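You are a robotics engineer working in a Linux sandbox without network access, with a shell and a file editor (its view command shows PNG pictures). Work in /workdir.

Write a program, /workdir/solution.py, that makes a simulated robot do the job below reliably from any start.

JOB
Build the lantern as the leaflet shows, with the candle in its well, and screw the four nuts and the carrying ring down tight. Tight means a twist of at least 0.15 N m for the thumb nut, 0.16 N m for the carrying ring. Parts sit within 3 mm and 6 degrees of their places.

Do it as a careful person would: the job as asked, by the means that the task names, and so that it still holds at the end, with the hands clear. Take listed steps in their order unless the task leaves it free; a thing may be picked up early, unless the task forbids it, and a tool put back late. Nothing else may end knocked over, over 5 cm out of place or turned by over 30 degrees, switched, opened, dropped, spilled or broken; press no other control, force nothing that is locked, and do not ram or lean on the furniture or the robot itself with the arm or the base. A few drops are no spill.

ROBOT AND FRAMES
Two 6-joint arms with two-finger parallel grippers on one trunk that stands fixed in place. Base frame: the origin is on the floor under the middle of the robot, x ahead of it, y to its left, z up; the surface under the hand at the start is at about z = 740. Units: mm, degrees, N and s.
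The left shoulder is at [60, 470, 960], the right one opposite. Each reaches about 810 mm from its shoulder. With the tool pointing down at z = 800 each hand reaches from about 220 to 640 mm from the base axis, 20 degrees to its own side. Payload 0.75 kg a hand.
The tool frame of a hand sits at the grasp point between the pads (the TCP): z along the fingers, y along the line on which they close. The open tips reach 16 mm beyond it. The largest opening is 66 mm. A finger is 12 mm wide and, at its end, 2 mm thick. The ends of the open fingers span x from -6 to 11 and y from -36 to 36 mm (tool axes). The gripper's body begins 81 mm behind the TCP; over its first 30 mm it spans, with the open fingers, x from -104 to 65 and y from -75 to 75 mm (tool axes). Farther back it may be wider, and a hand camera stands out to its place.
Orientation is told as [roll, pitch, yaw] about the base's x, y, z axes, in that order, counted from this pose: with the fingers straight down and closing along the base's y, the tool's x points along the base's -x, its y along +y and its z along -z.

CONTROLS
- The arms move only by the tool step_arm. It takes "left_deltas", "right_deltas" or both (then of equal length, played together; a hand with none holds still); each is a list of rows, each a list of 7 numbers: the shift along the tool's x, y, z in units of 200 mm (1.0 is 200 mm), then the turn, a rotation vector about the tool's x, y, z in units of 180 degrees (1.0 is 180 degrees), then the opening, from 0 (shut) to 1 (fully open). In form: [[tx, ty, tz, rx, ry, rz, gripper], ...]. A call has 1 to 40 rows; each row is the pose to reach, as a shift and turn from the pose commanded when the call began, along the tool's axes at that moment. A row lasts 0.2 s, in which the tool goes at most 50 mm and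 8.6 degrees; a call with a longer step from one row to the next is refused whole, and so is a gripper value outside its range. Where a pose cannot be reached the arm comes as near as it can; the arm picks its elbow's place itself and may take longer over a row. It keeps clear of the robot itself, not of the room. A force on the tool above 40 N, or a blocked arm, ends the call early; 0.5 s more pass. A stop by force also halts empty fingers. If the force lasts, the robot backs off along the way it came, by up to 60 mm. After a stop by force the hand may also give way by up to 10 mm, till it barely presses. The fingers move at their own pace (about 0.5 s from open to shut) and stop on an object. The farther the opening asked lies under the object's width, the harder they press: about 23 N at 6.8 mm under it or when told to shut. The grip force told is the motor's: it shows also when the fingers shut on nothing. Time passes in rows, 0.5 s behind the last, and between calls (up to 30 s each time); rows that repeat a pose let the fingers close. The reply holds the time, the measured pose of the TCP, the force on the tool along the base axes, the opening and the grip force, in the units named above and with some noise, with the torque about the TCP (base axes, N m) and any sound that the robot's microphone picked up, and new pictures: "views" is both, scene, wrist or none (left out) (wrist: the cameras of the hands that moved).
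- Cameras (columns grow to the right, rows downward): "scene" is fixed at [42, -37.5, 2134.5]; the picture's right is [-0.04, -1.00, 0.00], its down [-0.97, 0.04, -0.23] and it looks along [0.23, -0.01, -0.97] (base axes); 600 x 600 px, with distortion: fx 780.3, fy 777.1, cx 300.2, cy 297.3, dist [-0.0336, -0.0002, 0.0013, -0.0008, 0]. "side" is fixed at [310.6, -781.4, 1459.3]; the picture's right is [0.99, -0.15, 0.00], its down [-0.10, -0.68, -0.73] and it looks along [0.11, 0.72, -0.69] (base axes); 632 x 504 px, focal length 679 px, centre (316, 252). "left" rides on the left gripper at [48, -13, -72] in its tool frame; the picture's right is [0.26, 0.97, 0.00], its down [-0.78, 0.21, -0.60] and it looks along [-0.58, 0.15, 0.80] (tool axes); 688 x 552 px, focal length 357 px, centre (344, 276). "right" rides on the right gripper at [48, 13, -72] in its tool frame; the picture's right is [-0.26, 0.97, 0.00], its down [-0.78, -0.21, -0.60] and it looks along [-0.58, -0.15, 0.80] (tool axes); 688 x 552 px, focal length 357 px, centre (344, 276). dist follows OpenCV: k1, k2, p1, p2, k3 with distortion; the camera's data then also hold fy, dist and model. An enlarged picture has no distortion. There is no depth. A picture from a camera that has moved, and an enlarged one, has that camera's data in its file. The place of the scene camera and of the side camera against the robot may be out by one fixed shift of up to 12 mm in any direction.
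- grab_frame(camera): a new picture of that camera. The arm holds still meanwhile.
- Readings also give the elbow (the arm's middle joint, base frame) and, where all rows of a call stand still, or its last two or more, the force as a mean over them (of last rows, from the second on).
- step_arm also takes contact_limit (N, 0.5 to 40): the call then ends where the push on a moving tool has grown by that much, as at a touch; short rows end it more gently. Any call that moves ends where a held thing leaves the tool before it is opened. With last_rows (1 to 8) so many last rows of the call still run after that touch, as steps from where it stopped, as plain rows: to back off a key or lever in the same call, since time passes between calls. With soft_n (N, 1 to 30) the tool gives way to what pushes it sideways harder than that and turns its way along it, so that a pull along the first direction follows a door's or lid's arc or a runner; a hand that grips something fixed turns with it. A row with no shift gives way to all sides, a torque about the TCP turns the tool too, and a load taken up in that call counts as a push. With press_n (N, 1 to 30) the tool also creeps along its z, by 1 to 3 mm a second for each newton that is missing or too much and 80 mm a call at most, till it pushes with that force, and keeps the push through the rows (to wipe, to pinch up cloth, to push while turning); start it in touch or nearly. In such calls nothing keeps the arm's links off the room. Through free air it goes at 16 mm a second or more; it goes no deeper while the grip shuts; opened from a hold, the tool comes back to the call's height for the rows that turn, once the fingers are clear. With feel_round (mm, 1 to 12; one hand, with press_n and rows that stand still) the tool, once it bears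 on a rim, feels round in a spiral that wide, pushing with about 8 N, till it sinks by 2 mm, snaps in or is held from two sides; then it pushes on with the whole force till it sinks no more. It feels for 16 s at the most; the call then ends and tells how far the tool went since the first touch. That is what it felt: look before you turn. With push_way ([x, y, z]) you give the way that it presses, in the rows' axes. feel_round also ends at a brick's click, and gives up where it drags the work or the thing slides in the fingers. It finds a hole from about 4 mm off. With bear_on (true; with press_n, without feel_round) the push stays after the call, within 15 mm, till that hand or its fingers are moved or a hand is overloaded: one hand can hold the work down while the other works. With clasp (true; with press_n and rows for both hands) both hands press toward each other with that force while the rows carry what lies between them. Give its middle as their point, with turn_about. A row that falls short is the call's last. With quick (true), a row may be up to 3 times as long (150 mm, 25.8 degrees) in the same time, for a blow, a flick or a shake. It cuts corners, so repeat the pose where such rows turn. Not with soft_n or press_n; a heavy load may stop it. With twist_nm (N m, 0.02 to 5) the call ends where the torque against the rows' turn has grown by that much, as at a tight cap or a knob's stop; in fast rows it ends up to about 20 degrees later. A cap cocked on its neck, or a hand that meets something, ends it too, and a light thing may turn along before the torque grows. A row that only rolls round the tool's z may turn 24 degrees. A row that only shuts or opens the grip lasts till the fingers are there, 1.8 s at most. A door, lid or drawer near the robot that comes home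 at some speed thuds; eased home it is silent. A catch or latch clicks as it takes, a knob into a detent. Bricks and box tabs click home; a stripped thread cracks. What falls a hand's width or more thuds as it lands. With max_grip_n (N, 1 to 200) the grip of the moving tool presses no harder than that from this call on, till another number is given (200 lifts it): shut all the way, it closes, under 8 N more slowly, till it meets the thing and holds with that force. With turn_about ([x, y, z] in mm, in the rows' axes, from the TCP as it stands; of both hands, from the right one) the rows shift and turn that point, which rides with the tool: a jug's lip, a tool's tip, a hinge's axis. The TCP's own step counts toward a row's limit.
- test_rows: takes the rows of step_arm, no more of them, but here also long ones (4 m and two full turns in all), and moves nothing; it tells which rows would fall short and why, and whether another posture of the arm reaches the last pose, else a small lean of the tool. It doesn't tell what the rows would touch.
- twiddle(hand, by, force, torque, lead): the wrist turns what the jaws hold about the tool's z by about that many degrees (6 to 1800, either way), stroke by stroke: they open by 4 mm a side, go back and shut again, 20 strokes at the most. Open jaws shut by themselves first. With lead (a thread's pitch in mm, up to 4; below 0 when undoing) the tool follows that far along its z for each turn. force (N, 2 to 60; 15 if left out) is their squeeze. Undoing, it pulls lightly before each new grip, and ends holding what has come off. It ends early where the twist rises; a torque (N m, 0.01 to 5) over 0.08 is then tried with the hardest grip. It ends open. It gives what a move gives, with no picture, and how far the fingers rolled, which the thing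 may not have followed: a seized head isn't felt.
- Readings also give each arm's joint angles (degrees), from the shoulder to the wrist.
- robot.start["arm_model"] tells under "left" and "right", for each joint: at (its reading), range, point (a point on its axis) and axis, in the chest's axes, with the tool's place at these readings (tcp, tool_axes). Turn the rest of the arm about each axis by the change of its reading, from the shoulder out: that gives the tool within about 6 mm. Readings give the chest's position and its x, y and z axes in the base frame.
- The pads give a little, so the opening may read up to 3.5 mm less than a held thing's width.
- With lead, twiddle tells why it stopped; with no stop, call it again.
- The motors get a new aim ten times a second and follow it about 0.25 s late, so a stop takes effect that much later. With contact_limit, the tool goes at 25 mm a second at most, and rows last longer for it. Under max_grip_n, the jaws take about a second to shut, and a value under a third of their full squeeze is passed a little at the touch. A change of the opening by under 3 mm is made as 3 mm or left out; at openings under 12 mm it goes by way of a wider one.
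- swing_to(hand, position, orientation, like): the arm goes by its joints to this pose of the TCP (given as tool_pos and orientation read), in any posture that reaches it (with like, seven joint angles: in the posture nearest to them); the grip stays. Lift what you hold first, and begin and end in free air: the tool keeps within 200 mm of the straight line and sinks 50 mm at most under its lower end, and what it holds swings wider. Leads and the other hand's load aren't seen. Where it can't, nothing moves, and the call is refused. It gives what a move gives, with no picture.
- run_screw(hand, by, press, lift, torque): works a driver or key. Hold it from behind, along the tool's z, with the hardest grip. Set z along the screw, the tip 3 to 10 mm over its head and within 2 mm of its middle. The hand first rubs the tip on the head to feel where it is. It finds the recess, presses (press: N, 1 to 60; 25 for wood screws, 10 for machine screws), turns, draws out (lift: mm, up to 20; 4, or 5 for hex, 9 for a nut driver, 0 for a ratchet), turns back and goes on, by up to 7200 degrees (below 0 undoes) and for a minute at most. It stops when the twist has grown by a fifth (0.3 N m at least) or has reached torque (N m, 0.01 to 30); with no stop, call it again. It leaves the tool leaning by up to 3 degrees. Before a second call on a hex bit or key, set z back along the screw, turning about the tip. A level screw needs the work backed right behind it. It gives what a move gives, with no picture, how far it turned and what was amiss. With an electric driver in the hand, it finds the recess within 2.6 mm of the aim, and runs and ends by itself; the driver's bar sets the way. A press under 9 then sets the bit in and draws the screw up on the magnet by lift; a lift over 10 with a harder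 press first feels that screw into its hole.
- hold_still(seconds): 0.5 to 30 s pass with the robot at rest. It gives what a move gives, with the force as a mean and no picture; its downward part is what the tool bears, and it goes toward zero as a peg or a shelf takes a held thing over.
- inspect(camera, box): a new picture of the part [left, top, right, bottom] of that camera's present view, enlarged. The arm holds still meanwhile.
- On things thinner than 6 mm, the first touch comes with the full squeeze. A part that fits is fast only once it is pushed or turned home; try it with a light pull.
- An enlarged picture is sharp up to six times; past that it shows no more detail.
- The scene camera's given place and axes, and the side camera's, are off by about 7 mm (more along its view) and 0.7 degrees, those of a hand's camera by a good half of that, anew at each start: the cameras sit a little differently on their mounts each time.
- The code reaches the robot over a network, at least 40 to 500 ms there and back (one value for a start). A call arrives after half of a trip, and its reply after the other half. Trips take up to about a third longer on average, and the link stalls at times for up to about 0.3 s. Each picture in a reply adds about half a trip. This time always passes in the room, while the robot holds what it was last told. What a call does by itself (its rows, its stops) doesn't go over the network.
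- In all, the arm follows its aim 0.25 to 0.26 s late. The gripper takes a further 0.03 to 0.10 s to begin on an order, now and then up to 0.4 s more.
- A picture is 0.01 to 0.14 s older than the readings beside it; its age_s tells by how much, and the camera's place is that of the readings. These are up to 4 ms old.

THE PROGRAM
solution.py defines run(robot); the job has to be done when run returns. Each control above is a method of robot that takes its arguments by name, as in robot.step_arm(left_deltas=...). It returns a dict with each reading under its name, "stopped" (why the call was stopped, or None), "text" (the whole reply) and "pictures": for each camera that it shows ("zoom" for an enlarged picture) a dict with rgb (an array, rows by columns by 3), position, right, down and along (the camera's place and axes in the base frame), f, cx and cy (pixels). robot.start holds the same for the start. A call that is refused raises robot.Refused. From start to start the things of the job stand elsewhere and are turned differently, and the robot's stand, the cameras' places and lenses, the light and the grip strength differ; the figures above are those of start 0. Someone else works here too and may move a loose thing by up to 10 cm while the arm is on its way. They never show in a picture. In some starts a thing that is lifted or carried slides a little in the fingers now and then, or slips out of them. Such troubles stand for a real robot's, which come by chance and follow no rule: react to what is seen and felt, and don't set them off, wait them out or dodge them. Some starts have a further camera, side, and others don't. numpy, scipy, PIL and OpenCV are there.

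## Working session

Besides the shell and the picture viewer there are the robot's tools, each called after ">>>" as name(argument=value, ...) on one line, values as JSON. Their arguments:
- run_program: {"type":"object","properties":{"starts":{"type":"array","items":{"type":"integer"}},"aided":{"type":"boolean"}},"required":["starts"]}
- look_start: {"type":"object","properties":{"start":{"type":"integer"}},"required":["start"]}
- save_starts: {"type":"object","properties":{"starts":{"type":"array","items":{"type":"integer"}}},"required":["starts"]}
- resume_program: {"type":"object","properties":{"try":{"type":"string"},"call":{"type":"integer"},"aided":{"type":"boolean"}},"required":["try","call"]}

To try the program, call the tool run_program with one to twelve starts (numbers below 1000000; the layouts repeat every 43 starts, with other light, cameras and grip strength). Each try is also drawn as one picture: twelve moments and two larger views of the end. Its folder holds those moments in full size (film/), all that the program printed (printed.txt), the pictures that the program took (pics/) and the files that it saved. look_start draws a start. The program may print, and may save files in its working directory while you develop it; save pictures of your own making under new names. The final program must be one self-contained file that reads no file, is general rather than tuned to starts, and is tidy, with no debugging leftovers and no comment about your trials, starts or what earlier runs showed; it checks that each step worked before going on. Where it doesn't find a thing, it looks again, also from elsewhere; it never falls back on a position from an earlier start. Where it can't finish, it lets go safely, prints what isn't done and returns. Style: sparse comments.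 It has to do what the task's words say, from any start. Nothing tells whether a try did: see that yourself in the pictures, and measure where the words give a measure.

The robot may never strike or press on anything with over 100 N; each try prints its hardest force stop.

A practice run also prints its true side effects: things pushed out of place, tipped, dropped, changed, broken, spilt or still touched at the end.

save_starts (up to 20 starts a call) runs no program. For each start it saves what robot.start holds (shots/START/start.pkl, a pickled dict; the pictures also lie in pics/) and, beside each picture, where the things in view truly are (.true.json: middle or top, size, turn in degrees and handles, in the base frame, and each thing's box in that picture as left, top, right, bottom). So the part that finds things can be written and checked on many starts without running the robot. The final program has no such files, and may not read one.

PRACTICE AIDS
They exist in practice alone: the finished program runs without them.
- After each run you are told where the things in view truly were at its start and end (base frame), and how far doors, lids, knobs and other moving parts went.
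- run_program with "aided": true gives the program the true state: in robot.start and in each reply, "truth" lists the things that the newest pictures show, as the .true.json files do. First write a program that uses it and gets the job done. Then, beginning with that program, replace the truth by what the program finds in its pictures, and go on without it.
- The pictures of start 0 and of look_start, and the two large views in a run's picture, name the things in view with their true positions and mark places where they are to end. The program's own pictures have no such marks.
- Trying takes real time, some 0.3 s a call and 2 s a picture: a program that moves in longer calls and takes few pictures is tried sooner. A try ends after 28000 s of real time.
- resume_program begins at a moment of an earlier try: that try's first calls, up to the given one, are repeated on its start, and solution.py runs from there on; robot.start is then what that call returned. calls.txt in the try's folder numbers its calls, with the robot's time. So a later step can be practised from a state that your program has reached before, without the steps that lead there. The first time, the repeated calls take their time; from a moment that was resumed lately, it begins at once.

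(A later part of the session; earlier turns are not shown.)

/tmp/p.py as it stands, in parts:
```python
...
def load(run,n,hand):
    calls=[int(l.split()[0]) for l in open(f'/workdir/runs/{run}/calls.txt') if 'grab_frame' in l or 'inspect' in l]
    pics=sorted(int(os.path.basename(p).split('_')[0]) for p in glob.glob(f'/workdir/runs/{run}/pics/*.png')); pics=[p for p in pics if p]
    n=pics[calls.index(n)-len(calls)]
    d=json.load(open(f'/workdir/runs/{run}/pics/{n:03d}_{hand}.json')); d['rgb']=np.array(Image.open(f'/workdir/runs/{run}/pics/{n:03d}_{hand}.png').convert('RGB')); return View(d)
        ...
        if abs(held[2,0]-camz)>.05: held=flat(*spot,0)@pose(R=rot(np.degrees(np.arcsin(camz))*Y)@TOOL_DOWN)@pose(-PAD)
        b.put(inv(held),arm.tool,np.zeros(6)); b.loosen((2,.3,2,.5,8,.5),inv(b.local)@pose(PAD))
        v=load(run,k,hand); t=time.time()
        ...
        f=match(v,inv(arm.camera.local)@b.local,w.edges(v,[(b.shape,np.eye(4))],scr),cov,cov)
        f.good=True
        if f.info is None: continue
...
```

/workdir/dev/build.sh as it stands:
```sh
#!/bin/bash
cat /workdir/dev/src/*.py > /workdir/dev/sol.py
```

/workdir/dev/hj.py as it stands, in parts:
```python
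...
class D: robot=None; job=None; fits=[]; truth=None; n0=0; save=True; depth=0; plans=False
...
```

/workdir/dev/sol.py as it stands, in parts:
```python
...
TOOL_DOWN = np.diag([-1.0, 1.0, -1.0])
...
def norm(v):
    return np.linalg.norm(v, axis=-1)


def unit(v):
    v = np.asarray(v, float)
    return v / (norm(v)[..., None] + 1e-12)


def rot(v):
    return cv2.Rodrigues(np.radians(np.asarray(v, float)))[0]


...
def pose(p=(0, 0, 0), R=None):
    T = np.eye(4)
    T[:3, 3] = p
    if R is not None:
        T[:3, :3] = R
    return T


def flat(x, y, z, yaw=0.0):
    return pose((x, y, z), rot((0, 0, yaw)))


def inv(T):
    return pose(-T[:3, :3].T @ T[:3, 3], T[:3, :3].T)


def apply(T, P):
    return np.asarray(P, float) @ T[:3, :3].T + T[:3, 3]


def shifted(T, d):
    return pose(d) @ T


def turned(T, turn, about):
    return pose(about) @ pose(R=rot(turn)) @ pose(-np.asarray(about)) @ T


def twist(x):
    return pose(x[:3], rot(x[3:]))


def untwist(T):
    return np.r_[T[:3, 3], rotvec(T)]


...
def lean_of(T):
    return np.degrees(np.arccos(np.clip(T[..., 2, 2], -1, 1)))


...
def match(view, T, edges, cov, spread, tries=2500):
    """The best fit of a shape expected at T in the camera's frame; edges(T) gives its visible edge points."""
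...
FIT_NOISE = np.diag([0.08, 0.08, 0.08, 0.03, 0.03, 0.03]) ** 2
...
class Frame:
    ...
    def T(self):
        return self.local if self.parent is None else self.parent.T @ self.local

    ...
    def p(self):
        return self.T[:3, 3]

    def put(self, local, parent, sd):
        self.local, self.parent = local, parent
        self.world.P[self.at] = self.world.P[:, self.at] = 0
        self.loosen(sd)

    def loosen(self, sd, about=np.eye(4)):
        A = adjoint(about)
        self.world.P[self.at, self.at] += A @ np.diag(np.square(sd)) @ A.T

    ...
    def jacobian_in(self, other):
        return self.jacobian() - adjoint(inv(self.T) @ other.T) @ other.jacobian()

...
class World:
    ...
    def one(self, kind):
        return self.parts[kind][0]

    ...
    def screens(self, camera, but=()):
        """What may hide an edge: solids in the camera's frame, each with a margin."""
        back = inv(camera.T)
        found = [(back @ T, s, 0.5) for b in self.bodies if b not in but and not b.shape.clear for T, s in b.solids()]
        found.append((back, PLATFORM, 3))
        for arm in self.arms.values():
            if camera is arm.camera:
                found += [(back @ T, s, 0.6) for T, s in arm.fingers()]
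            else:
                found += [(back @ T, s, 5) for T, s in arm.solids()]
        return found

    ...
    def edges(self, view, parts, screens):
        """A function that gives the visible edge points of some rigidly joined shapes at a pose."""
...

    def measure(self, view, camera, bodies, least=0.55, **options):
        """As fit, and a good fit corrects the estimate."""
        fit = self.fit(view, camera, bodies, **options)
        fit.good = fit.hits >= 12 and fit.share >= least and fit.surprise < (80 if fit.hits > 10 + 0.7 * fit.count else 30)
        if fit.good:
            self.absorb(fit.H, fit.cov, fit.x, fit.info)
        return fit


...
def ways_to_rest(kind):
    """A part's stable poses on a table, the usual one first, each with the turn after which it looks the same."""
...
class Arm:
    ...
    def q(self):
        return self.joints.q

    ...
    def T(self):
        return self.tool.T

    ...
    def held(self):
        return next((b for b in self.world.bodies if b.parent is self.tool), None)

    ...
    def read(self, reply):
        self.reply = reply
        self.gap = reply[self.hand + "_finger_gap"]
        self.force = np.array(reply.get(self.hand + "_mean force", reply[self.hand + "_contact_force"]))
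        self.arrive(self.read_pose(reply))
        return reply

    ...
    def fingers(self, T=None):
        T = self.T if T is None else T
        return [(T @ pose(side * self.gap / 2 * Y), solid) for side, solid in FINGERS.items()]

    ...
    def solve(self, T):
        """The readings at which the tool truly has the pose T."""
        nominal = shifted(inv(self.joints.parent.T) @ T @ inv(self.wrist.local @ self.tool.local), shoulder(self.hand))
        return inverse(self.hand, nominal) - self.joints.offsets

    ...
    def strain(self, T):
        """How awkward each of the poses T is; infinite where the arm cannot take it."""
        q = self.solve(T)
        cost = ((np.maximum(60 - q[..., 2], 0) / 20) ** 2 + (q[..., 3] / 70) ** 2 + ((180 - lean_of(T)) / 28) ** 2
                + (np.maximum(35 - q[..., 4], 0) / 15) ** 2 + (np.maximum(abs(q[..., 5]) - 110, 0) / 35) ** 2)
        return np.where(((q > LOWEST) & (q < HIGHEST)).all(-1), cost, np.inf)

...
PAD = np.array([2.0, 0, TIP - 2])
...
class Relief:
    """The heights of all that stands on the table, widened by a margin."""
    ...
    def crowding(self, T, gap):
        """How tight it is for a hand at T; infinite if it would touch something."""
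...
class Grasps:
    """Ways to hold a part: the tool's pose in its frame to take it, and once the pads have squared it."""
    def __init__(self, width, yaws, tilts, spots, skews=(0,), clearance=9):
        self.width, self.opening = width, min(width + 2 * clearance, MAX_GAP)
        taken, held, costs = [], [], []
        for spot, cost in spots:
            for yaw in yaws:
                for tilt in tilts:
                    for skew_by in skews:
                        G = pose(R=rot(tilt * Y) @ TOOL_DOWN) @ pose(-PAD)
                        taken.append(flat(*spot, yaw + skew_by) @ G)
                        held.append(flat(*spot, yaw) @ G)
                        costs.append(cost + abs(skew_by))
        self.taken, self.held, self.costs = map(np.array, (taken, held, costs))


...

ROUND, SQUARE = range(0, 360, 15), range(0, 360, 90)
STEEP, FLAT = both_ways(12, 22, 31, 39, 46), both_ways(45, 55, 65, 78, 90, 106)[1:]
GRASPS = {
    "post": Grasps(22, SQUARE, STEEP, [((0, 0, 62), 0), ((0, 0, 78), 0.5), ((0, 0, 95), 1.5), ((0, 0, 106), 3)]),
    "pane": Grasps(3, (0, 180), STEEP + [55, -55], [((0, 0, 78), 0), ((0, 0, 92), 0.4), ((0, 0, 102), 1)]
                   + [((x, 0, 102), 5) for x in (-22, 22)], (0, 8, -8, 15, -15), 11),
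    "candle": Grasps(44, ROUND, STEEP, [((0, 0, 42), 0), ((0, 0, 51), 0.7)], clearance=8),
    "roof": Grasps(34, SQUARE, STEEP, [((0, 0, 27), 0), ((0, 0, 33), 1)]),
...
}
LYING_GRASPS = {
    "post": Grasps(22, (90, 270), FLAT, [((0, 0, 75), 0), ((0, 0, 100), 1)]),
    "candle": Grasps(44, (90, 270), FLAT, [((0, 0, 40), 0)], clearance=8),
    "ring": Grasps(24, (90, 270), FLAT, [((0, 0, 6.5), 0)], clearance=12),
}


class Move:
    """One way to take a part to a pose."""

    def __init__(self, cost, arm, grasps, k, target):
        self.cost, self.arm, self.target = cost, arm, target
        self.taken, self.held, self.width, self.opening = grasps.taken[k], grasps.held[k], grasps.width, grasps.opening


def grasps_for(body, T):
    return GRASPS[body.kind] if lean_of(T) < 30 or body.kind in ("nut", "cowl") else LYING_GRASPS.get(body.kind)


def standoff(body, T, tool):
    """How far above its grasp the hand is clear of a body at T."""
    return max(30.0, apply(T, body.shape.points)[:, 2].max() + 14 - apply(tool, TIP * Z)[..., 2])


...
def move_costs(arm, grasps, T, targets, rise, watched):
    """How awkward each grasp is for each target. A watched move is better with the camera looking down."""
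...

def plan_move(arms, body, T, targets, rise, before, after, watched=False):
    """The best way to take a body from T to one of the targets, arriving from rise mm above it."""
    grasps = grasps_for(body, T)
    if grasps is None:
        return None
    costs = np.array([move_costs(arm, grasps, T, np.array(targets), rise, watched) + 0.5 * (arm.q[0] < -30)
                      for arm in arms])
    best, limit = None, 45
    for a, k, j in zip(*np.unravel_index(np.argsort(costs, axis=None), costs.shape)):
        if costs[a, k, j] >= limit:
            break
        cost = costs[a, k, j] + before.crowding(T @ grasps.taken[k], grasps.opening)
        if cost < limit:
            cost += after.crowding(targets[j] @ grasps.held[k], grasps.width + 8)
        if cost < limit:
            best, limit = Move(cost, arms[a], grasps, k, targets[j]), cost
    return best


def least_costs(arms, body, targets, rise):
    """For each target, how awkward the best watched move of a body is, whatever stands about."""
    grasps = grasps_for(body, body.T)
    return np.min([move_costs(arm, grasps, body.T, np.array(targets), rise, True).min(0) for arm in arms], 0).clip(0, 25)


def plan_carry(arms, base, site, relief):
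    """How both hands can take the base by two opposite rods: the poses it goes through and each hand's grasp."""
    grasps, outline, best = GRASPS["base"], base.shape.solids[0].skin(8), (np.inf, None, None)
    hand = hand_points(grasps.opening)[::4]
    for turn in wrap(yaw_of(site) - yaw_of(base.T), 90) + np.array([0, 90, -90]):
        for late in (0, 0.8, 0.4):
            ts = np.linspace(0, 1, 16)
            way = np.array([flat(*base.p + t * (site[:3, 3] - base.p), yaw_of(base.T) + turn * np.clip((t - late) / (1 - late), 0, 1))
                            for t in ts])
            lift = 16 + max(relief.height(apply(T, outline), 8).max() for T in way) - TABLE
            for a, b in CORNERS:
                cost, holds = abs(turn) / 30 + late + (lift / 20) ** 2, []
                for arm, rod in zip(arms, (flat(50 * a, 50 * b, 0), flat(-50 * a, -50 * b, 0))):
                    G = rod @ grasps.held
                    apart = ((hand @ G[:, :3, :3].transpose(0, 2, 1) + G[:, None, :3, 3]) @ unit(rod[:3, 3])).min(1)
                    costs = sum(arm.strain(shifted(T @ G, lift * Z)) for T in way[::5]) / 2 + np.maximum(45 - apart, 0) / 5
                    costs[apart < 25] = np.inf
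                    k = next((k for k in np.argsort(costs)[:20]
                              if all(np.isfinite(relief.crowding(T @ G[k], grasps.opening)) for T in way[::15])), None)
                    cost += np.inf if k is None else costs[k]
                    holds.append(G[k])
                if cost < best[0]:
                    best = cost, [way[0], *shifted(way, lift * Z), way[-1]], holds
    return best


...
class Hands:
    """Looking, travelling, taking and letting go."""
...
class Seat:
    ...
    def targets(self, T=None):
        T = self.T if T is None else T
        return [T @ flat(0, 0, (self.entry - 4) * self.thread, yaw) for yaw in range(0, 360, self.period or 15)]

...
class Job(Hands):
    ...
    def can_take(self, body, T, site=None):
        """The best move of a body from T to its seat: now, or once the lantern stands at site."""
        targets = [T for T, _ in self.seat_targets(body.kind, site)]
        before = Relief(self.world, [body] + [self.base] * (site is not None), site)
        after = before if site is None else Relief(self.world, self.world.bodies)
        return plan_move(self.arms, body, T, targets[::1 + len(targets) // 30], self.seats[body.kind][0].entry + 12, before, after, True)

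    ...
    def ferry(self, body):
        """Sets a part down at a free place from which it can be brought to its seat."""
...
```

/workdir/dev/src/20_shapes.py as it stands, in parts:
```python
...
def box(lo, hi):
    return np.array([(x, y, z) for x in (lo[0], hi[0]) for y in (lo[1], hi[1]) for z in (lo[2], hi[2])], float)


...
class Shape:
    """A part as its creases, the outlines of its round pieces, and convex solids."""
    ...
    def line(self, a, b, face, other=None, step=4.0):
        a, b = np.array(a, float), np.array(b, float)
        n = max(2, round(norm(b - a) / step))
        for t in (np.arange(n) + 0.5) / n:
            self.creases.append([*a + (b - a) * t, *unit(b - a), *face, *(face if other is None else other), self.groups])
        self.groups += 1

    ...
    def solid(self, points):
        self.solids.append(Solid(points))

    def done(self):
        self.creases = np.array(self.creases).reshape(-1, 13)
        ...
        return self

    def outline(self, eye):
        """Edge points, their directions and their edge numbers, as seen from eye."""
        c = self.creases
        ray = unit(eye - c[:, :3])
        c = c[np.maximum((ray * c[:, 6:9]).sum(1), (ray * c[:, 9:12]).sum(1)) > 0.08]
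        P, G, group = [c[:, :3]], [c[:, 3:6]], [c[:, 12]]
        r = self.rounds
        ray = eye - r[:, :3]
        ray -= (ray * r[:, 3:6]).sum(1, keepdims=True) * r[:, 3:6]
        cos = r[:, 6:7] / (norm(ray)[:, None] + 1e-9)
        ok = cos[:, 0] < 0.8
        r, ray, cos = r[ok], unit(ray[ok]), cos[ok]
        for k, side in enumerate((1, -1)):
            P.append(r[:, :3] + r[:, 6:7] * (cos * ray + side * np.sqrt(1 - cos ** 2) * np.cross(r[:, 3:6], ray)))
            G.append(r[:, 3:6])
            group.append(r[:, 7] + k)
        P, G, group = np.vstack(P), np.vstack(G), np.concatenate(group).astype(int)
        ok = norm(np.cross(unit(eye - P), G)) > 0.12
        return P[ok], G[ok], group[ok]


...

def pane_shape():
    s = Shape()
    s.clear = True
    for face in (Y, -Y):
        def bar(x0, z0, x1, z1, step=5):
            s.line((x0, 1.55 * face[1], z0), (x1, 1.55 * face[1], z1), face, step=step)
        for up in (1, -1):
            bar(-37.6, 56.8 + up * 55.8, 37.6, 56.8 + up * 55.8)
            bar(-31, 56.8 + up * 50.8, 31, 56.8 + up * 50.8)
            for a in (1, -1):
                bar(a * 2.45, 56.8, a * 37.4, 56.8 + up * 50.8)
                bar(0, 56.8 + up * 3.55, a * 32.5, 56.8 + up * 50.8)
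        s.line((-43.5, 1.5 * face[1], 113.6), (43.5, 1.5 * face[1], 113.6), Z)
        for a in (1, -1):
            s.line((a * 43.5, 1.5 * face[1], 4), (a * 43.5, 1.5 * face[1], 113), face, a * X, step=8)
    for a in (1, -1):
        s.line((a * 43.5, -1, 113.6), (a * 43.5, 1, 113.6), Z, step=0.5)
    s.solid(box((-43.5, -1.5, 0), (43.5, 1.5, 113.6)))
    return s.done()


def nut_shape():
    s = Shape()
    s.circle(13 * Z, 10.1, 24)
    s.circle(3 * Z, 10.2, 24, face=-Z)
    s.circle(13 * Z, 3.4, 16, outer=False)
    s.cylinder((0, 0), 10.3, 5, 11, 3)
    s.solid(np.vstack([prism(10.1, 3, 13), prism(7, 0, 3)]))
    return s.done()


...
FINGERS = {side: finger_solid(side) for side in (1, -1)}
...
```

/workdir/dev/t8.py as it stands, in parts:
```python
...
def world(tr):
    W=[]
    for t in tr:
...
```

View /workdir/view/a.png

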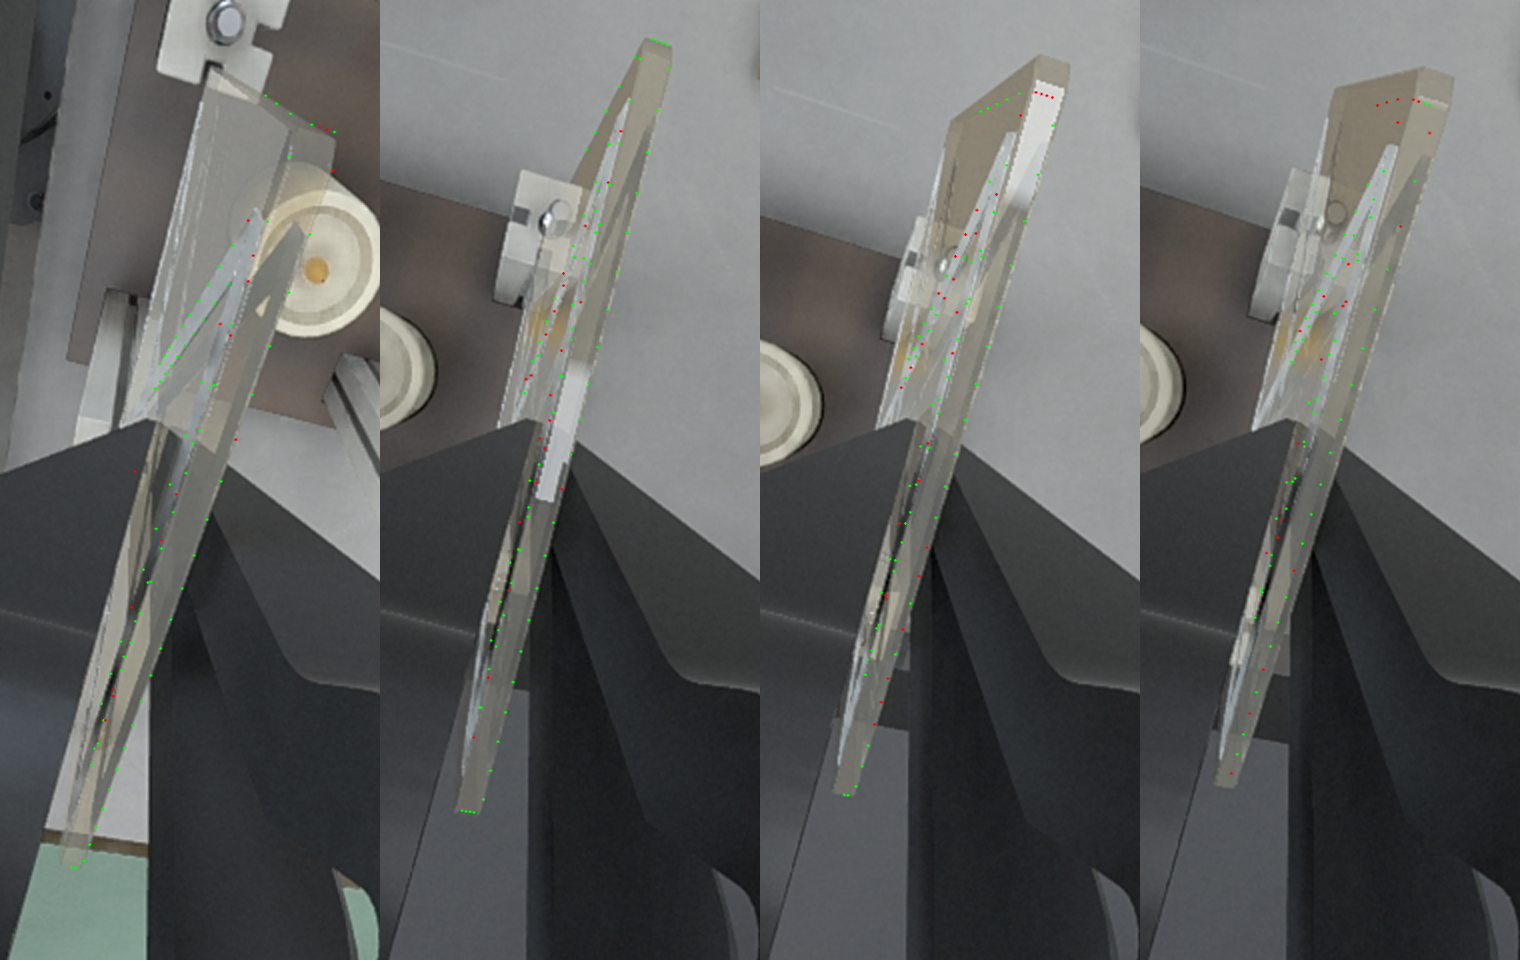

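```bash
cd /workdir; python3 - <<'EOF'
s=open('dev/src/20_shapes.py').read()
a=s.index('def pane_shape'); b=s.index('def nut_shape')
s=s[:a]+'''def pane_shape():
    s = Shape()
    s.clear = True
    rim = [(43.5, 2), (43.5, 85), (43.5, 111.6), (41.5, 113.6), (20, 113.6)]
    rim = [(41.5, 0)] + rim + [(-x, z) for x, z in rim[::-1]] + [(-41.5, 0)]
    for face in (Y, -Y):
        def bar(x0, z0, x1, z1):
            s.line((x0, 1.55 * face[1], z0), (x1, 1.55 * face[1], z1), face, step=6)
        for up in (1, -1):
            bar(-31, 56.8 + up * 50.8, 31, 56.8 + up * 50.8)
            for a in (1, -1):
                bar(a * 2.45, 56.8, a * 37.4, 56.8 + up * 50.8)
                bar(0, 56.8 + up * 3.55, a * 32.5, 56.8 + up * 50.8)
        for (x0, z0), (x1, z1) in zip(rim, rim[1:] + rim[:1]):
            out = unit((z1 - z0, 0, x0 - x1))
            s.line((x0, 1.5 * face[1], z0), (x1, 1.5 * face[1], z1), unit(30 * face + out), out, 3 if z0 + z1 > 180 else 5)
    for a in (1, -1):
        s.line((a * 43.5, -1.2, 111.6), (a * 43.5, 1.2, 111.6), unit((a, 0, 1)), step=0.4)
        s.line((a * 41.5, -1.2, 113.6), (a * 41.5, 1.2, 113.6), Z, step=0.6)
    s.solid(box((-43.5, -1.5, 0), (43.5, 1.5, 113.6)))
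    return s.done()


'''+s[b:]
s=s.replace("(ray * c[:, 9:12]).sum(1)) > 0.08]","(ray * c[:, 9:12]).sum(1)) > (0.0 if self.clear else 0.08)]")
open('dev/src/20_shapes.py','w').write(s)
s=open('/tmp/p.py').read()
a=s.index("        b.put(inv(held)"); b=s.index("        f.good=True")
s=s[:a]+'''        v=load(run,k,hand); t=time.time(); fits=[]
        for th in range(-24,25,4):
            b.put(turned(inv(held),th*inv(held)[:3,1],PAD),arm.tool,np.zeros(6)); b.loosen((2,.3,2,.5,2,.5),inv(b.local)@pose(PAD))
            H=b.jacobian_in(arm.camera); cov=H@w.P@H.T+FIT_NOISE
            scr=[(inv(arm.camera.local)@pose(s*(1.5+2)*Y),FINGERS[s],0) for s in(1,-1)]
            f=match(v,inv(arm.camera.local)@b.local,w.edges(v,[(b.shape,np.eye(4))],scr),cov,cov,1000)
            f.x=untwist(held@b.local@twist(f.x)); fits.append(f); f.cov=cov
        sc=[f.hits-.6*f.count-.3*f.surprise for f in fits]; f=fits[np.argmax(sc)]; cov=f.cov; print(np.round(sc).astype(int))
'''+s[b:]
open('/tmp/p.py','w').write(s)
EOF
bash dev/build.sh; python3 /tmp/p.py 023_start0; python3 - <<'EOF'
import cv2,numpy as np
ims=[cv2.imread(f'/workdir/view/p{k}.png')[0:960,520:900] for k in (233,254,277,299)]
cv2.imwrite('/workdir/view/a.png',np.hstack(ims))
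EOF
```

```text
[-19 -20 -21   0  13  19  21  38   0 -17  -8 -40 -39]
233 0.84/163 s5 [-0.5 -0.1 -0.6 -0.  -0.4  0.1] sd [0.14 0.05 0.11 0.03 0.07 0.04] [229.0, -26.0, 946.0] z889.0 y-90 t0 1.0
[-19 -17 -17   6   9  32  35  32   1 -26 -23 -39 -36]
238 0.82/161 s1 [-0.6 -0.3  0.5 -0.1 -0.8  0.1] sd [0.14 0.05 0.09 0.03 0.07 0.04] [229.0, -25.0, 923.0] z865.0 y-90 t1 1.0
[-16 -11 -30   4  13  15  18  11  -8 -21 -22 -29 -39]
240 0.71/162 s1 [-0.5 -0.  -0.6 -0.2 -0.9  0.1] sd [0.27 0.06 0.12 0.03 0.14 0.05] [228.0, -24.0, 830.0] z773.0 y-90 t0 1.0
[-23 -16  -8  10  15  21  22  22  -9 -29 -32 -31 -39]
242 0.74/164 s1 [-1.4 -0.1  0.4  0.2  0.   0.4] sd [0.24 0.05 0.12 0.03 0.13 0.05] [228.0, -24.0, 821.0] z764.0 y-90 t0 1.0
[-30 -21 -26 -22 -16 -35 -29 -40 -28 -49 -44 -45 -47]
246 0.50/127 s12 [ 3.8 -0.8 -2.8  0.2 -7.4  0.5] sd [0.82 0.07 0.31 0.04 0.43 0.1 ] [228.0, -24.0, 821.0] z764.0 y-90 t0 1.0
[  7  17  16  18  29  29  30  18  17   9 -12  -3 -38]
254 0.79/158 s2 [-1.5 -0.  -0.7 -0.1 -1.8 -0.1] sd [0.46 0.07 0.07 0.04 0.29 0.05] [278.0, -74.0, 949.0] z892.0 y180 t1 0.9
[ -8   7  16  24  18  31  37  37  11   4  -9 -27 -34]
260 0.85/161 s12 [-1.7  0.  -1.3 -0.8 -2.   0.1] sd [0.4  0.07 0.07 0.04 0.26 0.05] [278.0, -76.0, 933.0] z876.0 y179 t0 1.0
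[  7  20  19  20  32  31  31  29  25 -10 -18 -23 -32]
262 0.82/156 s6 [-1.4 -0.1 -0.7 -0.4 -3.4 -0.1] sd [0.48 0.07 0.06 0.04 0.31 0.05] [281.0, -74.0, 951.0] z894.0 y180 t1 0.9
[  1   8  14  21  31  36  38  37  18  11  -8 -18 -24]
268 0.85/155 s2 [-1.4 -0.  -0.5  0.2 -2.5 -0.2] sd [0.45 0.07 0.07 0.04 0.29 0.05] [281.0, -78.0, 935.0] z877.0 y180 t3 0.9
[ -9   5  12  19  34  37  35  30  21   9  -6 -16 -41]
270 0.84/155 s1 [-1.4 -0.  -0.6 -0.  -2.6 -0.2] sd [0.44 0.07 0.07 0.04 0.28 0.05] [283.0, -78.0, 956.0] z898.0 y180 t3 0.9
[-23 -26 -29 -31 -24  -5  -6  -4  40  43  37  36  -4]
275 0.89/157 s9 [-1.7 -0.1  1.  -1.3 13.5  0.5] sd [0.19 0.05 0.1  0.03 0.11 0.04] [281.0, -76.0, 943.0] z875.0 y-180 t17 0.9
[-27 -39 -28 -27 -22  -9  -4  12  33  34  31  26  20]
277 0.83/150 s2 [-1.7 -0.   0.8 -0.3 13.2  0.1] sd [0.25 0.06 0.12 0.03 0.14 0.04] [294.0, -69.0, 950.0] z883.0 y-179 t17 0.9
[-26 -16 -26 -20 -24  -4   2  16  29  27  30  25  17]
283 0.80/151 s3 [-1.8  0.   0.7 -0.1 13.2  0. ] sd [0.24 0.06 0.12 0.03 0.14 0.04] [286.0, -81.0, 935.0] z868.0 y-179 t18 0.9
[-30 -32 -32 -33 -28 -11  -5   7  28  29  16  17   0]
285 0.79/151 s1 [-1.7  0.   0.6 -0.1 13.   0.1] sd [0.25 0.06 0.12 0.03 0.15 0.04] [284.0, -83.0, 962.0] z895.0 y-179 t18 0.9
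[-15 -17 -17 -17 -22  -6   0  10  27  32  31  18  17]
291 0.85/145 s12 [-1.5 -0.   1.5  1.4 14.4 -0.6] sd [0.42 0.06 0.66 0.04 0.22 0.05] [289.0, -79.0, 930.0] z863.0 y-180 t17 0.9
[-20 -24 -21 -28 -30  -3  -9  13  15  34  34  31   2]
293 0.84/148 s2 [-1.8  0.   0.7  0.1 14.4 -0. ] sd [0.27 0.06 0.14 0.03 0.15 0.05] [289.0, -78.0, 957.0] z890.0 y-179 t17 0.9
[-36 -40 -34 -28 -26 -22 -18  -3  21  38  40  38  30]
299 0.87/154 s4 [-1.8 -0.   1.1 -0.8 16.9  0.3] sd [0.26 0.06 0.13 0.03 0.15 0.05] [293.0, -74.0, 930.0] z862.0 y-178 t20 0.9
[-27 -22 -29 -19 -15 -18 -22  -2  17  36  37  29  27]
301 0.85/149 s2 [-1.8  0.   1.1 -0.2 16.8  0. ] sd [0.31 0.05 0.16 0.03 0.17 0.05] [292.0, -73.0, 957.0] z889.0 y-178 t20 0.9
[-18 -18 -21 -13 -21 -18  -1  -2   7  36  34  34  22]
307 0.88/144 s11 [-1.5 -0.   1.5  0.9 17.1 -0.4] sd [0.52 0.06 0.61 0.04 0.28 0.06] [291.0, -80.0, 931.0] z863.0 y-178 t22 0.9
```

View /workdir/view/a.png

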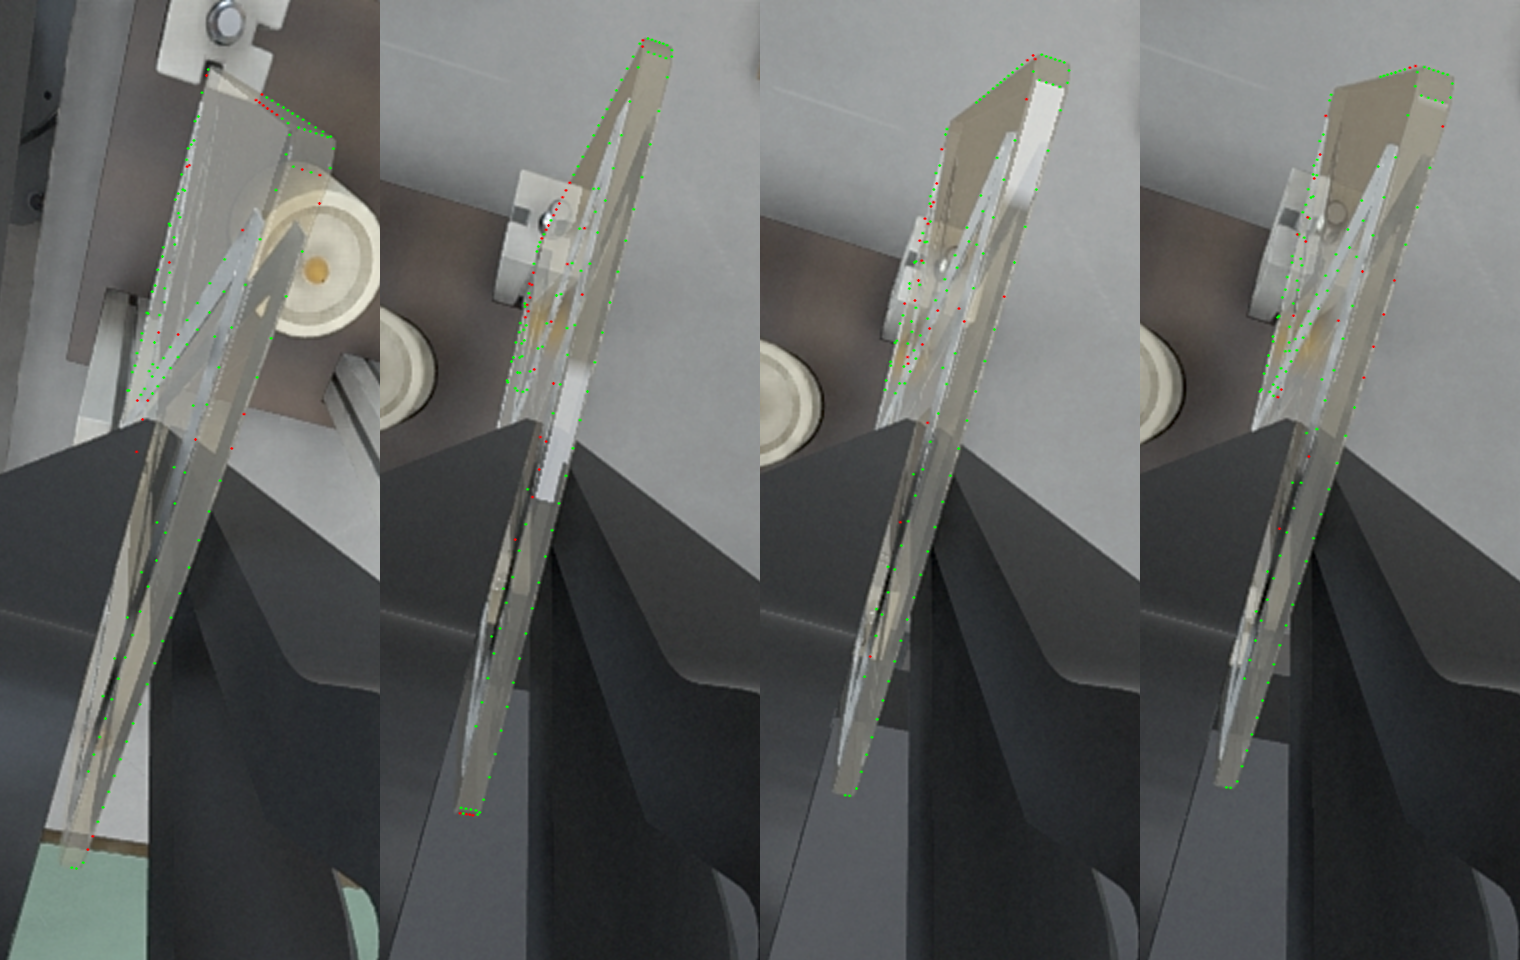

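```bash
cd /workdir; W=175 dev/lg 023_start15 267 310 -s | sed -E 's/ gap.*//; s/LOOK.*\| /   /'
```

```text
#268  L 2r [6.4,-3.6,-3.8,-1.7,1.8,-0.5,0] -> t476.6 [309,-25.8,970.2] [-0.1,1.8,178.5] F[3.5,-7.5,2] M[0.06,0.07,-0.01]
#269  L 2r [-3.2,1.7,-2.4,-0.6,-0.3,-0,0] -> t477.8 [308.2,-25.3,970.9] [-0.2,1.6,178.5] F[0,0.9,-3.2] M[-0.12,-0.06,0.03]
#270  L 2r [-1.7,1.3,-1.3,-0.4,-0,0,0] -> t478.9 [308,-27,972] [0.5,1.7,178.6] F[3.2,-5.7,1.3] M[0.07,-0.01,-0.05]
#271  L 15r [2.6,-2.6,19.8,1.6,-0.5,0.1,0] -> t482.7 [308.6,-27.6,967.6] [0.9,2,178.3] F[2.9,-5,9.3] M[0.06,-0.28,0]
   miss [2.3,-2.1,112.9,-0.3,-0.3,0] true [313,-27,935] z877.0 y180 t2
#273  L 4r [1.7,1.9,-21.7,-0.8,0.4,0.2,0] -> t484.8 [308.6,-26.9,986.4] [1.2,2.1,178.3] F[-2.7,5.5,-2.3] M[-0.06,-0.04,0.02]
   miss [2.5,-1.9,131.3,-0.6,-0.7,-0.3] true [314,-27,953] z896.0 y180 t2
#275  L 2r [-2,-1,3.1,-0.4,-0.5,-0.6,0] -> t486.5 [308,-26.9,976.1] [0.7,1.7,178.5] F[3,-5.2,0.9] M[0.08,0.04,0.02]
#276  L 2r [-1.4,-1.4,9.2,1.2,-0.8,0,0] -> t487.7 [306.1,-24,974.4] [-0.1,0.8,178.7] F[-1.8,4.4,-1.9] M[-0.05,-0.05,0.08]
#277  L 2r [1,4.7,1.6,-0.6,0.9,0.7,0] -> t488.8 [308.5,-26.8,974.2] [0.7,1.6,178.4] F[-1,1.1,-0.1] M[0.03,0.07,-0.02]
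#278  L 15r [1,-3,9,0.9,-0.6,-0.4,0] -> t492.6 [308.2,-28.4,968.2] [0.5,1.5,178.6] F[-0.4,-1.6,4.4] M[-0.01,-0.14,0]
#279  L {'contact_limit': 6} 4r [-0.8,0.4,-5.7,-1.7,0.6,0,0] -> t494.4 [308,-27.5,968] [1.3,1.7,178.4] F[2.3,-5.4,6.1] M[0.16,-0.15,-0.06]
   miss [1.2,-1.9,112.8,-0.3,-0.3,-0] true [313,-27,935] z878.0 y180 t1
#281  L 4r [1.5,2.4,-14.7,0.3,-0.2,0.1,0] -> t496.6 [308.3,-28.9,985.8] [1.3,1.6,178.4] F[-2.9,5.5,-2.6] M[-0.07,-0.02,0.01]
   miss [0.9,-3.4,130.8,-0.4,0,-0.1] true [313,-29,953] z896.0 y180 t1
#283  L 2r [-1.9,-2.2,1.7,-0.4,0.5,-0.4,0] -> t498.4 [308.6,-27.7,970.1] [0.5,1.4,178.8] F[5.1,-7.2,1.9] M[0.05,0.04,0.01]
#284  L 2r [-2.3,0.2,-2.7,-0.3,-0.1,0.7,0] -> t499.5 [305.6,-26.9,973] [0.9,1.5,178.2] F[1.8,-3.6,-0.5] M[0,-0.05,-0.02]
#285  L 2r [4.4,-1.5,8.9,1.2,-0.4,-0.9,0] -> t500.7 [306.3,-27,978.5] [0.9,1.4,178.4] F[-1.3,2.3,0.2] M[0.02,0.06,-0.01]
#286  L 17r [-0.4,-0.3,13.8,0.6,-0.4,0.4,0] -> t504.8 [307.9,-28.8,967] [0.7,1.6,179.2] F[0.2,-2.4,10.3] M[0.25,-0.22,0.09]
   miss [2.1,-0.1,111.9,1.4,-1.2,1.5] true [313,-27,934] z876.0 y-179 t2
#288  L 4r [1.2,2.6,-20.6,-0.4,0.3,-0.8,0] -> t507.0 [308.5,-28.9,983.4] [0.7,1.5,179] F[-2.9,6.3,-2] M[-0.07,-0.04,-0.03]
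   miss [3.6,-2.7,128.2,0,-1.6,0.7] true [314,-28,950] z892.0 y-180 t2
#290  L 2r [-1.1,-2.8,-0,-1,-1.2,0.8,0] -> t508.7 [310.1,-26.1,969.6] [0.4,-0.1,178.6] F[3.2,-7.5,0.6] M[0.06,0.01,-0.01]
#291  L 2r [-4.1,2,-6.1,-0.3,0.1,0.5,0] -> t509.9 [307.5,-25.9,977.5] [0.4,-0.2,178.4] F[-0.8,1.8,-1.8] M[-0.07,-0.06,0.02]
#292  L 2r [0.2,0.3,6.6,0.1,-0.1,0.1,0] -> t511.1 [307.6,-27.2,971] [0.6,-0.2,178.3] F[3.8,-6.7,1.4] M[0.09,-0.02,0.04]
#293  L 14r [-0.1,-0.5,17.2,1.6,-0.8,0,0] -> t514.6 [308.4,-25.7,968.6] [0.2,-0.6,178.1] F[-2.2,5.2,-0.3] M[0.07,0.03,0.03]
#294  L {'contact_limit': 6} 4r [0.8,-0.6,-5.2,-1.4,1.1,-0.4,0] -> t516.3 [306.9,-26.8,970.1] [0.6,-0.4,178.2] F[-3.1,5.8,-2] M[-0.05,-0.08,0.02]
! stopped in row 4 (left hand): the force on the tool changed by as much as was asked; the commanded pose now lies on the row's line,as far along as the tool got
   miss [0.2,-0.6,114.4,0.2,-0.1,0.4] true [311,-26,937] z880.0 y180 t0
#296  L 4r [0.3,1.3,-10,0.6,-0.4,-0.2,0] -> t518.5 [308.2,-27.5,979.2] [-0.2,-0.6,178.2] F[-3,5.3,-2] M[-0.05,0.02,0]
   miss [0.4,-0.1,123,0.9,0.3,0.3] true [312,-26,946] z889.0 y180 t0
#298  L 2r [0.2,-1.9,-3.8,-1.5,0.6,0.6,0] -> t520.3 [307.1,-27.9,969.7] [0.3,-0.7,177.7] F[3.6,-7.4,0.3] M[0.1,0.01,0.01]
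#299  L 2r [0.4,-2.5,-3.7,0.3,0.3,-0.6,0] -> t521.5 [307.3,-25.5,972.7] [-0.1,-0.8,177.9] F[0.1,0.2,-2.7] M[-0.09,-0.04,-0.02]
#300  L 2r [-1.2,3.1,-1.2,-0.8,0.4,0.3,0] -> t522.6 [309.9,-27.7,974.6] [0.7,0,178.1] F[3.1,-7.4,0.7] M[0.06,0.04,0.03]
#301  L 15r [-0,-3.7,20.2,2.1,-1.4,0.2,0] -> t526.4 [308.1,-26.8,968.7] [0.6,-0.4,178] F[1.4,-4.6,5.1] M[-0.11,0.16,0.03]
   miss [-0.1,-1.3,113.1,-0.5,0.6,0.1] true [312,-26,936] z879.0 y180 t1
#303  L 4r [0.5,1.8,-20.2,-0.9,0.4,-0.3,0] -> t528.5 [307.7,-25.7,989.2] [0.5,-0.4,177.9] F[-3.4,6.3,-2.5] M[-0.06,0.03,0.02]
   miss [0.4,0.5,133,0,0,-0.1] true [312,-25,956] z899.0 y179 t1
#305  L 2r [-2.2,0.7,3.3,-0.8,0.6,0.2,0] -> t530.3 [308.9,-26.9,971.3] [0.4,-0.4,178] F[4.5,-6.3,1.8] M[0.05,0.02,-0.01]
#306  L 2r [-1.4,0.1,-5.6,-0.3,-0.1,0.1,0] -> t531.5 [306.8,-25.5,973.5] [0,-0.6,177.9] F[0.6,0,-2.2] M[-0.12,-0.03,-0.04]
#307  L 2r [2.9,0.9,-0.5,-0.6,0.3,-0.2,0] -> t532.6 [307,-27,976.5] [0.6,-0.4,178.2] F[0.6,-2,-1.3] M[0.03,0,0.01]
#308  L 15r [0.6,-3,24.1,2.4,-1,0.5,0] -> t536.4 [307.4,-25.4,968.4] [0.3,-0.6,177.7] F[-0.5,0.3,0.4] M[0.02,0.03,0]
#309  L {'contact_limit': 6} 3r [-2.5,1.3,2,-0.8,0.5,-0.1,0] -> t537.8 [308.2,-26.2,957.7] [0.2,-0.5,177.7] F[2.4,-4.2,0.1] M[0.06,-0.01,-0.01]
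   miss [0.9,0.4,101.2,0.2,0.1,-0.1] true [312,-25,924] z867.0 y179 t0
> lower left pane pane 
```

```bash
cd /workdir; python3 - <<'EOF'
def sub(f,a,b):
    p=f'dev/src/{f}.py'; s=open(p).read(); assert s.count(a)==1,(f,a,s.count(a)); open(p,'w').write(s.replace(a,b))
def cut(f,a,b,new):
    p=f'dev/src/{f}.py'; s=open(p).read(); i=s.index(a); j=s.index(b,i) if b else len(s); open(p,'w').write(s[:i]+new+s[j:])
open('/tmp/ed.py','w').write('''
def sub(f,a,b):
    p=f'/workdir/dev/src/{f}.py'; s=open(p).read(); assert s.count(a)==1,(f,a,s.count(a)); open(p,'w').write(s.replace(a,b))
def cut(f,a,b,new):
    p=f'/workdir/dev/src/{f}.py'; s=open(p).read(); i=s.index(a); j=s.index(b,i) if b else len(s); open(p,'w').write(s[:i]+new+s[j:])
''')
sub('20_shapes',"ok = norm(np.cross(unit(eye - P), G)) > 0.12","ok = norm(np.cross(unit(eye - P), G)) > (0.04 if self.clear else 0.12)")
sub('40_world',"found += [(back @ T, s, 0.6) for T, s in arm.fingers()]",
 "found += [(back @ T, s, -2 if but and but[0].shape.clear else 0.6) for T, s in arm.fingers()]")
sub('40_world','''    def measure(self, view''','''    def prefer(self, view, camera, body, others, bonus, noise=FIT_NOISE):
        """Moves a body to one of some other local poses if that fits clearly better. Tells whether it did."""
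        options, scores = [body.local] + others, []
        for body.local in options:
            fit = self.fit(view, camera, [body], noise)
            scores.append(fit.hits - 0.65 * fit.count - 0.3 * fit.surprise + bonus * (not scores))
        body.local = options[int(np.argmax(scores))]
        return body.local is not options[0]

    def measure(self, view''')
# grasps
cut('60_plan','        for spot, cost in spots:','        self.taken, self.held','''        for spot, cost in spots:
            spot = spot if np.ndim(spot) == 2 else pose(spot)
            for yaw in yaws:
                for tilt in tilts:
                    for skew_by in skews:
                        G = pose(R=rot(tilt * Y) @ TOOL_DOWN) @ pose(-PAD)
                        taken.append(spot @ flat(0, 0, 0, yaw + skew_by) @ G)
                        held.append(spot @ flat(0, 0, 0, yaw) @ G)
                        costs.append(cost + abs(skew_by))
''')
sub('60_plan','''ROUND, SQUARE =''','''def hoop_spots():
    """Where the hoop of a lying ring can be pinched."""
    rest = ways_to_rest("ring")[0][0]
    for angle in range(-100, 101, 20):
        out = rot(angle * Y) @ Z
        x, y, z = apply(rest, 29 * Z + 15 * out)
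        across = rest[:3, :3] @ out
        yield inv(rest) @ flat(x, y, max(z - 1, 3.6), np.degrees(np.arctan2(-across[0], across[1]))), 4


ROUND, SQUARE =''')
cut('60_plan','LYING_GRASPS = {','class Move','''LYING_GRASPS = {
    "post": [Grasps(22, (90, 270), FLAT, [((0, 0, 75), 0), ((0, 0, 100), 1)])],
    "candle": [Grasps(44, (90, 270), FLAT, [((0, 0, 40), 0)], clearance=8)],
    "ring": [Grasps(24, (90, 270), FLAT + [122, -122, 138, -138], [((0, 0, 6.5), 0)], clearance=12),
             Grasps(6, (0, 180), STEEP, hoop_spots(), clearance=6.5)],
}


''')
cut('60_plan','def grasps_for','def standoff','''def grasps_for(body, T):
    return [GRASPS[body.kind]] if lean_of(T) < 30 else LYING_GRASPS.get(body.kind, [])


''')
cut('60_plan','def plan_move','def plan_carry','''def plan_move(arms, body, T, targets, rise, before, after, watched=False):
    """The best way to take a body from T to one of the targets, arriving from rise mm above it."""
    best, limit = None, 45
    for grasps in grasps_for(body, T)[:1 if watched else 2]:
        costs = np.array([move_costs(arm, grasps, T, np.array(targets), rise, watched) + 0.5 * (arm.q[0] < -30)
                          for arm in arms])
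        for a, k, j in zip(*np.unravel_index(np.argsort(costs, axis=None), costs.shape)):
            if costs[a, k, j] >= limit:
                break
            cost = costs[a, k, j] + before.crowding(T @ grasps.taken[k], grasps.opening)
            if cost < limit:
                cost += after.crowding(targets[j] @ grasps.held[k], grasps.width + 8)
            if cost < limit:
                best, limit = Move(cost, arms[a], grasps, k, targets[j]), cost
    return best


def least_costs(arms, body, targets, rise):
    """For each target, how awkward the best watched move of a body is, whatever stands about."""
    return np.min([np.full(len(targets), 25)] + [move_costs(arm, grasps, body.T, np.array(targets), rise, True).min(0)
                                                 for arm in arms for grasps in grasps_for(body, body.T)[:1]], 0)


''')
EOF
bash dev/build.sh; cat > /tmp/r.py <<'EOF'
import sys; sys.path.insert(0,'/workdir/dev')
from hj import *
job=pickle.load(open('/workdir/runs/024_start15/ck737.pkl','rb'))
D.robot=type('R',(),dict(note=lambda s,*a:print(*a),n=0,t=0))()
def f(s,m,b): print(m.arm.hand,m.cost,m.width,180-lean_of(b.T@m.taken),180-lean_of(m.target@m.held),m.target); o=job.can_take(b,m.target); print(o.arm.hand,o.cost,180-lean_of(m.target@o.taken),180-lean_of(o.target@o.held),(o.target@o.held)[2,0]); sys.exit()
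Hands.fetch=f
job.ferry(job.world.one('ring'))
EOF
time python3 /tmp/r.py
```

```text
> ferry ring
  TROUBLE there is no place to set the ring down
#0 t0 trouble in ferry: there is no place to set the ring downTraceback (most recent call last):
  File "/tmp/r.py", line 7, in <module>
    job.ferry(job.world.one('ring'))
    ~~~~~~~~~^^^^^^^^^^^^^^^^^^^^^^^
  File "/workdir/dev/hj.py", line 37, in g
    try: return f(s,*a,**k)
                ~^^^^^^^^^^
  File "/workdir/dev/sol.py", line 1781, in ferry
    raise Trouble(f"there is no place to set the {body.kind} down")
sol.Trouble: there is no place to set the ring down

real	0m10.186s
user	0m9.550s
sys	0m0.894s
```

```bash
cd /workdir; cat > /tmp/r.py <<'EOF'
import sys; sys.path.insert(0,'/workdir/dev')
from hj import *
job=pickle.load(open('/workdir/runs/024_start15/ck737.pkl','rb'))
b=job.world.one('ring'); rel=Relief(job.world,[b])
for g in LYING_GRASPS['ring']:
  for arm in job.arms:
    picks=b.T@g.taken; st=arm.strain(picks); print(arm.hand,g.width)
    for k in np.argsort(st)[:6]: P=picks[k]; print(round(180-lean_of(P)), P[:3,2],P[2,1].round(2), arm.solve(P), st[k].round(1), arm.strain(shifted(P,50*Z)).round(1), rel.crowding(P,g.opening))
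rest=ways_to_rest('ring')[0][0]
for p in ((400,-150),(300,-200),(420,0),(300,200)):
    print(p,[ (lambda m: m and round(m.cost))(job.can_take(b,flat(*p,740,y)@rest)) for y in range(0,360,30)])
EOF
time python3 /tmp/r.py
```

```text
left 24
59 [-0.81  0.3  -0.51] 0.01 [  40.18   84.73   11.42   25.01  138.62 -152.44] inf inf inf
149 [-0.47  0.19  0.86] 0.01 [ 41.95 103.64  11.42 163.26 143.08 -32.9 ] inf inf inf
49 [-0.71  0.26 -0.65] 0.01 [  40.63   82.95   11.42   19.64  131.21 -155.49] inf inf 0
159 [-0.33  0.14  0.94] 0.01 [ 42.8  105.44  11.42 169.89 135.95 -28.88] inf inf inf
39 [-0.6   0.22 -0.77] 0.01 [  41.21   81.37   11.42   15.16  123.47 -157.41] inf inf 0
169 [-0.17  0.08  0.98] 0.01 [ 43.78 107.03  11.42 175.36 128.44 -26.29] inf inf inf
right 24
59 [-0.81  0.3  -0.51] 0.01 [  28.81   85.72   11.48   44.96  120.62 -120.67] inf inf inf
149 [-0.47  0.19  0.86] 0.01 [ 32.8  106.78  11.48 142.99 132.38 -73.55] inf inf inf
49 [-0.71  0.26 -0.65] 0.01 [  30.09   83.63   11.48   36.62  116.12 -122.55] inf inf 0
159 [-0.33  0.14  0.94] 0.01 [ 34.94 108.46  11.48 154.33 129.59 -68.7 ] inf inf inf
39 [-0.6   0.22 -0.77] 0.01 [  31.7    81.78   11.48   28.55  111.35 -123.6 ] inf inf 0
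169 [-0.17  0.08  0.98] 0.01 [ 37.36 109.82  11.48 165.22 126.17 -64.72] inf inf inf
left 6
2 [ 0.02 -0.02 -1.  ] 0.01 [  45.43   78.67   11.42   -0.5    87.87 -166.88] inf inf 0
14 [ 0.2  -0.13 -0.97] 0.01 [  46.33   79.23   11.42   -3.79   75.76 -165.48] inf inf 0
10 [-0.16  0.08 -0.98] 0.01 [  44.62   78.86   11.42    2.38   99.34 -167.52] inf inf 0
24 [ 0.34 -0.21 -0.91] 0.01 [  47.14   80.33   11.42   -7.16   65.16 -163.48] inf inf 0
20 [-0.3   0.17 -0.94] 0.01 [  44.03   79.49   11.42    4.68  108.47 -167.59] inf inf 0
33 [ 0.46 -0.28 -0.84] 0.01 [  47.87   81.87   11.42  -11.1    55.26 -160.65] inf inf 0
right 6
32 [ 0.47  0.22 -0.85] -0.03 [ 39.86  64.16  47.35 -15.    38.71  17.03] 1.7 1.7 inf
31 [ 0.36  0.37 -0.86] -0.03 [ 36.09  65.98  43.36   4.7   40.85 -19.06] 1.9 1.9 inf
39 [ 0.44  0.45 -0.78] -0.03 [ 35.46  61.34  56.48  14.    25.26 -28.41] 2.4 2.1 inf
40 [ 0.64  0.07 -0.76] -0.03 [ 44.83  63.42  52.77 -43.75  37.79  61.57] 2.6 2.5 inf
40 [ 0.64  0.07 -0.76] 0.03 [  45.28   63.37   53.66  -44.55   37.57 -117.11] 2.6 2.6 inf
40 [ 0.57  0.28 -0.77] -0.03 [ 40.3   60.08  59.49 -25.62  23.71  27.72] 2.7 2.3 inf
(400, -150) [12, 12, 13, 14, None, None, 16, 15, 15, 12, 14, 14]
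(300, -200) [14, 13, 13, 13, 45, None, 14, 11, 13, 13, 16, 16]
(420, 0) [None, 11, None, None, None, 11, None, None, None, None, None, None]
(300, 200) [18, None, None, 13, 12, 12, 13, 16, 15, 13, None, 16]
real	0m1.667s
user	0m1.797s
sys	0m0.157s
```

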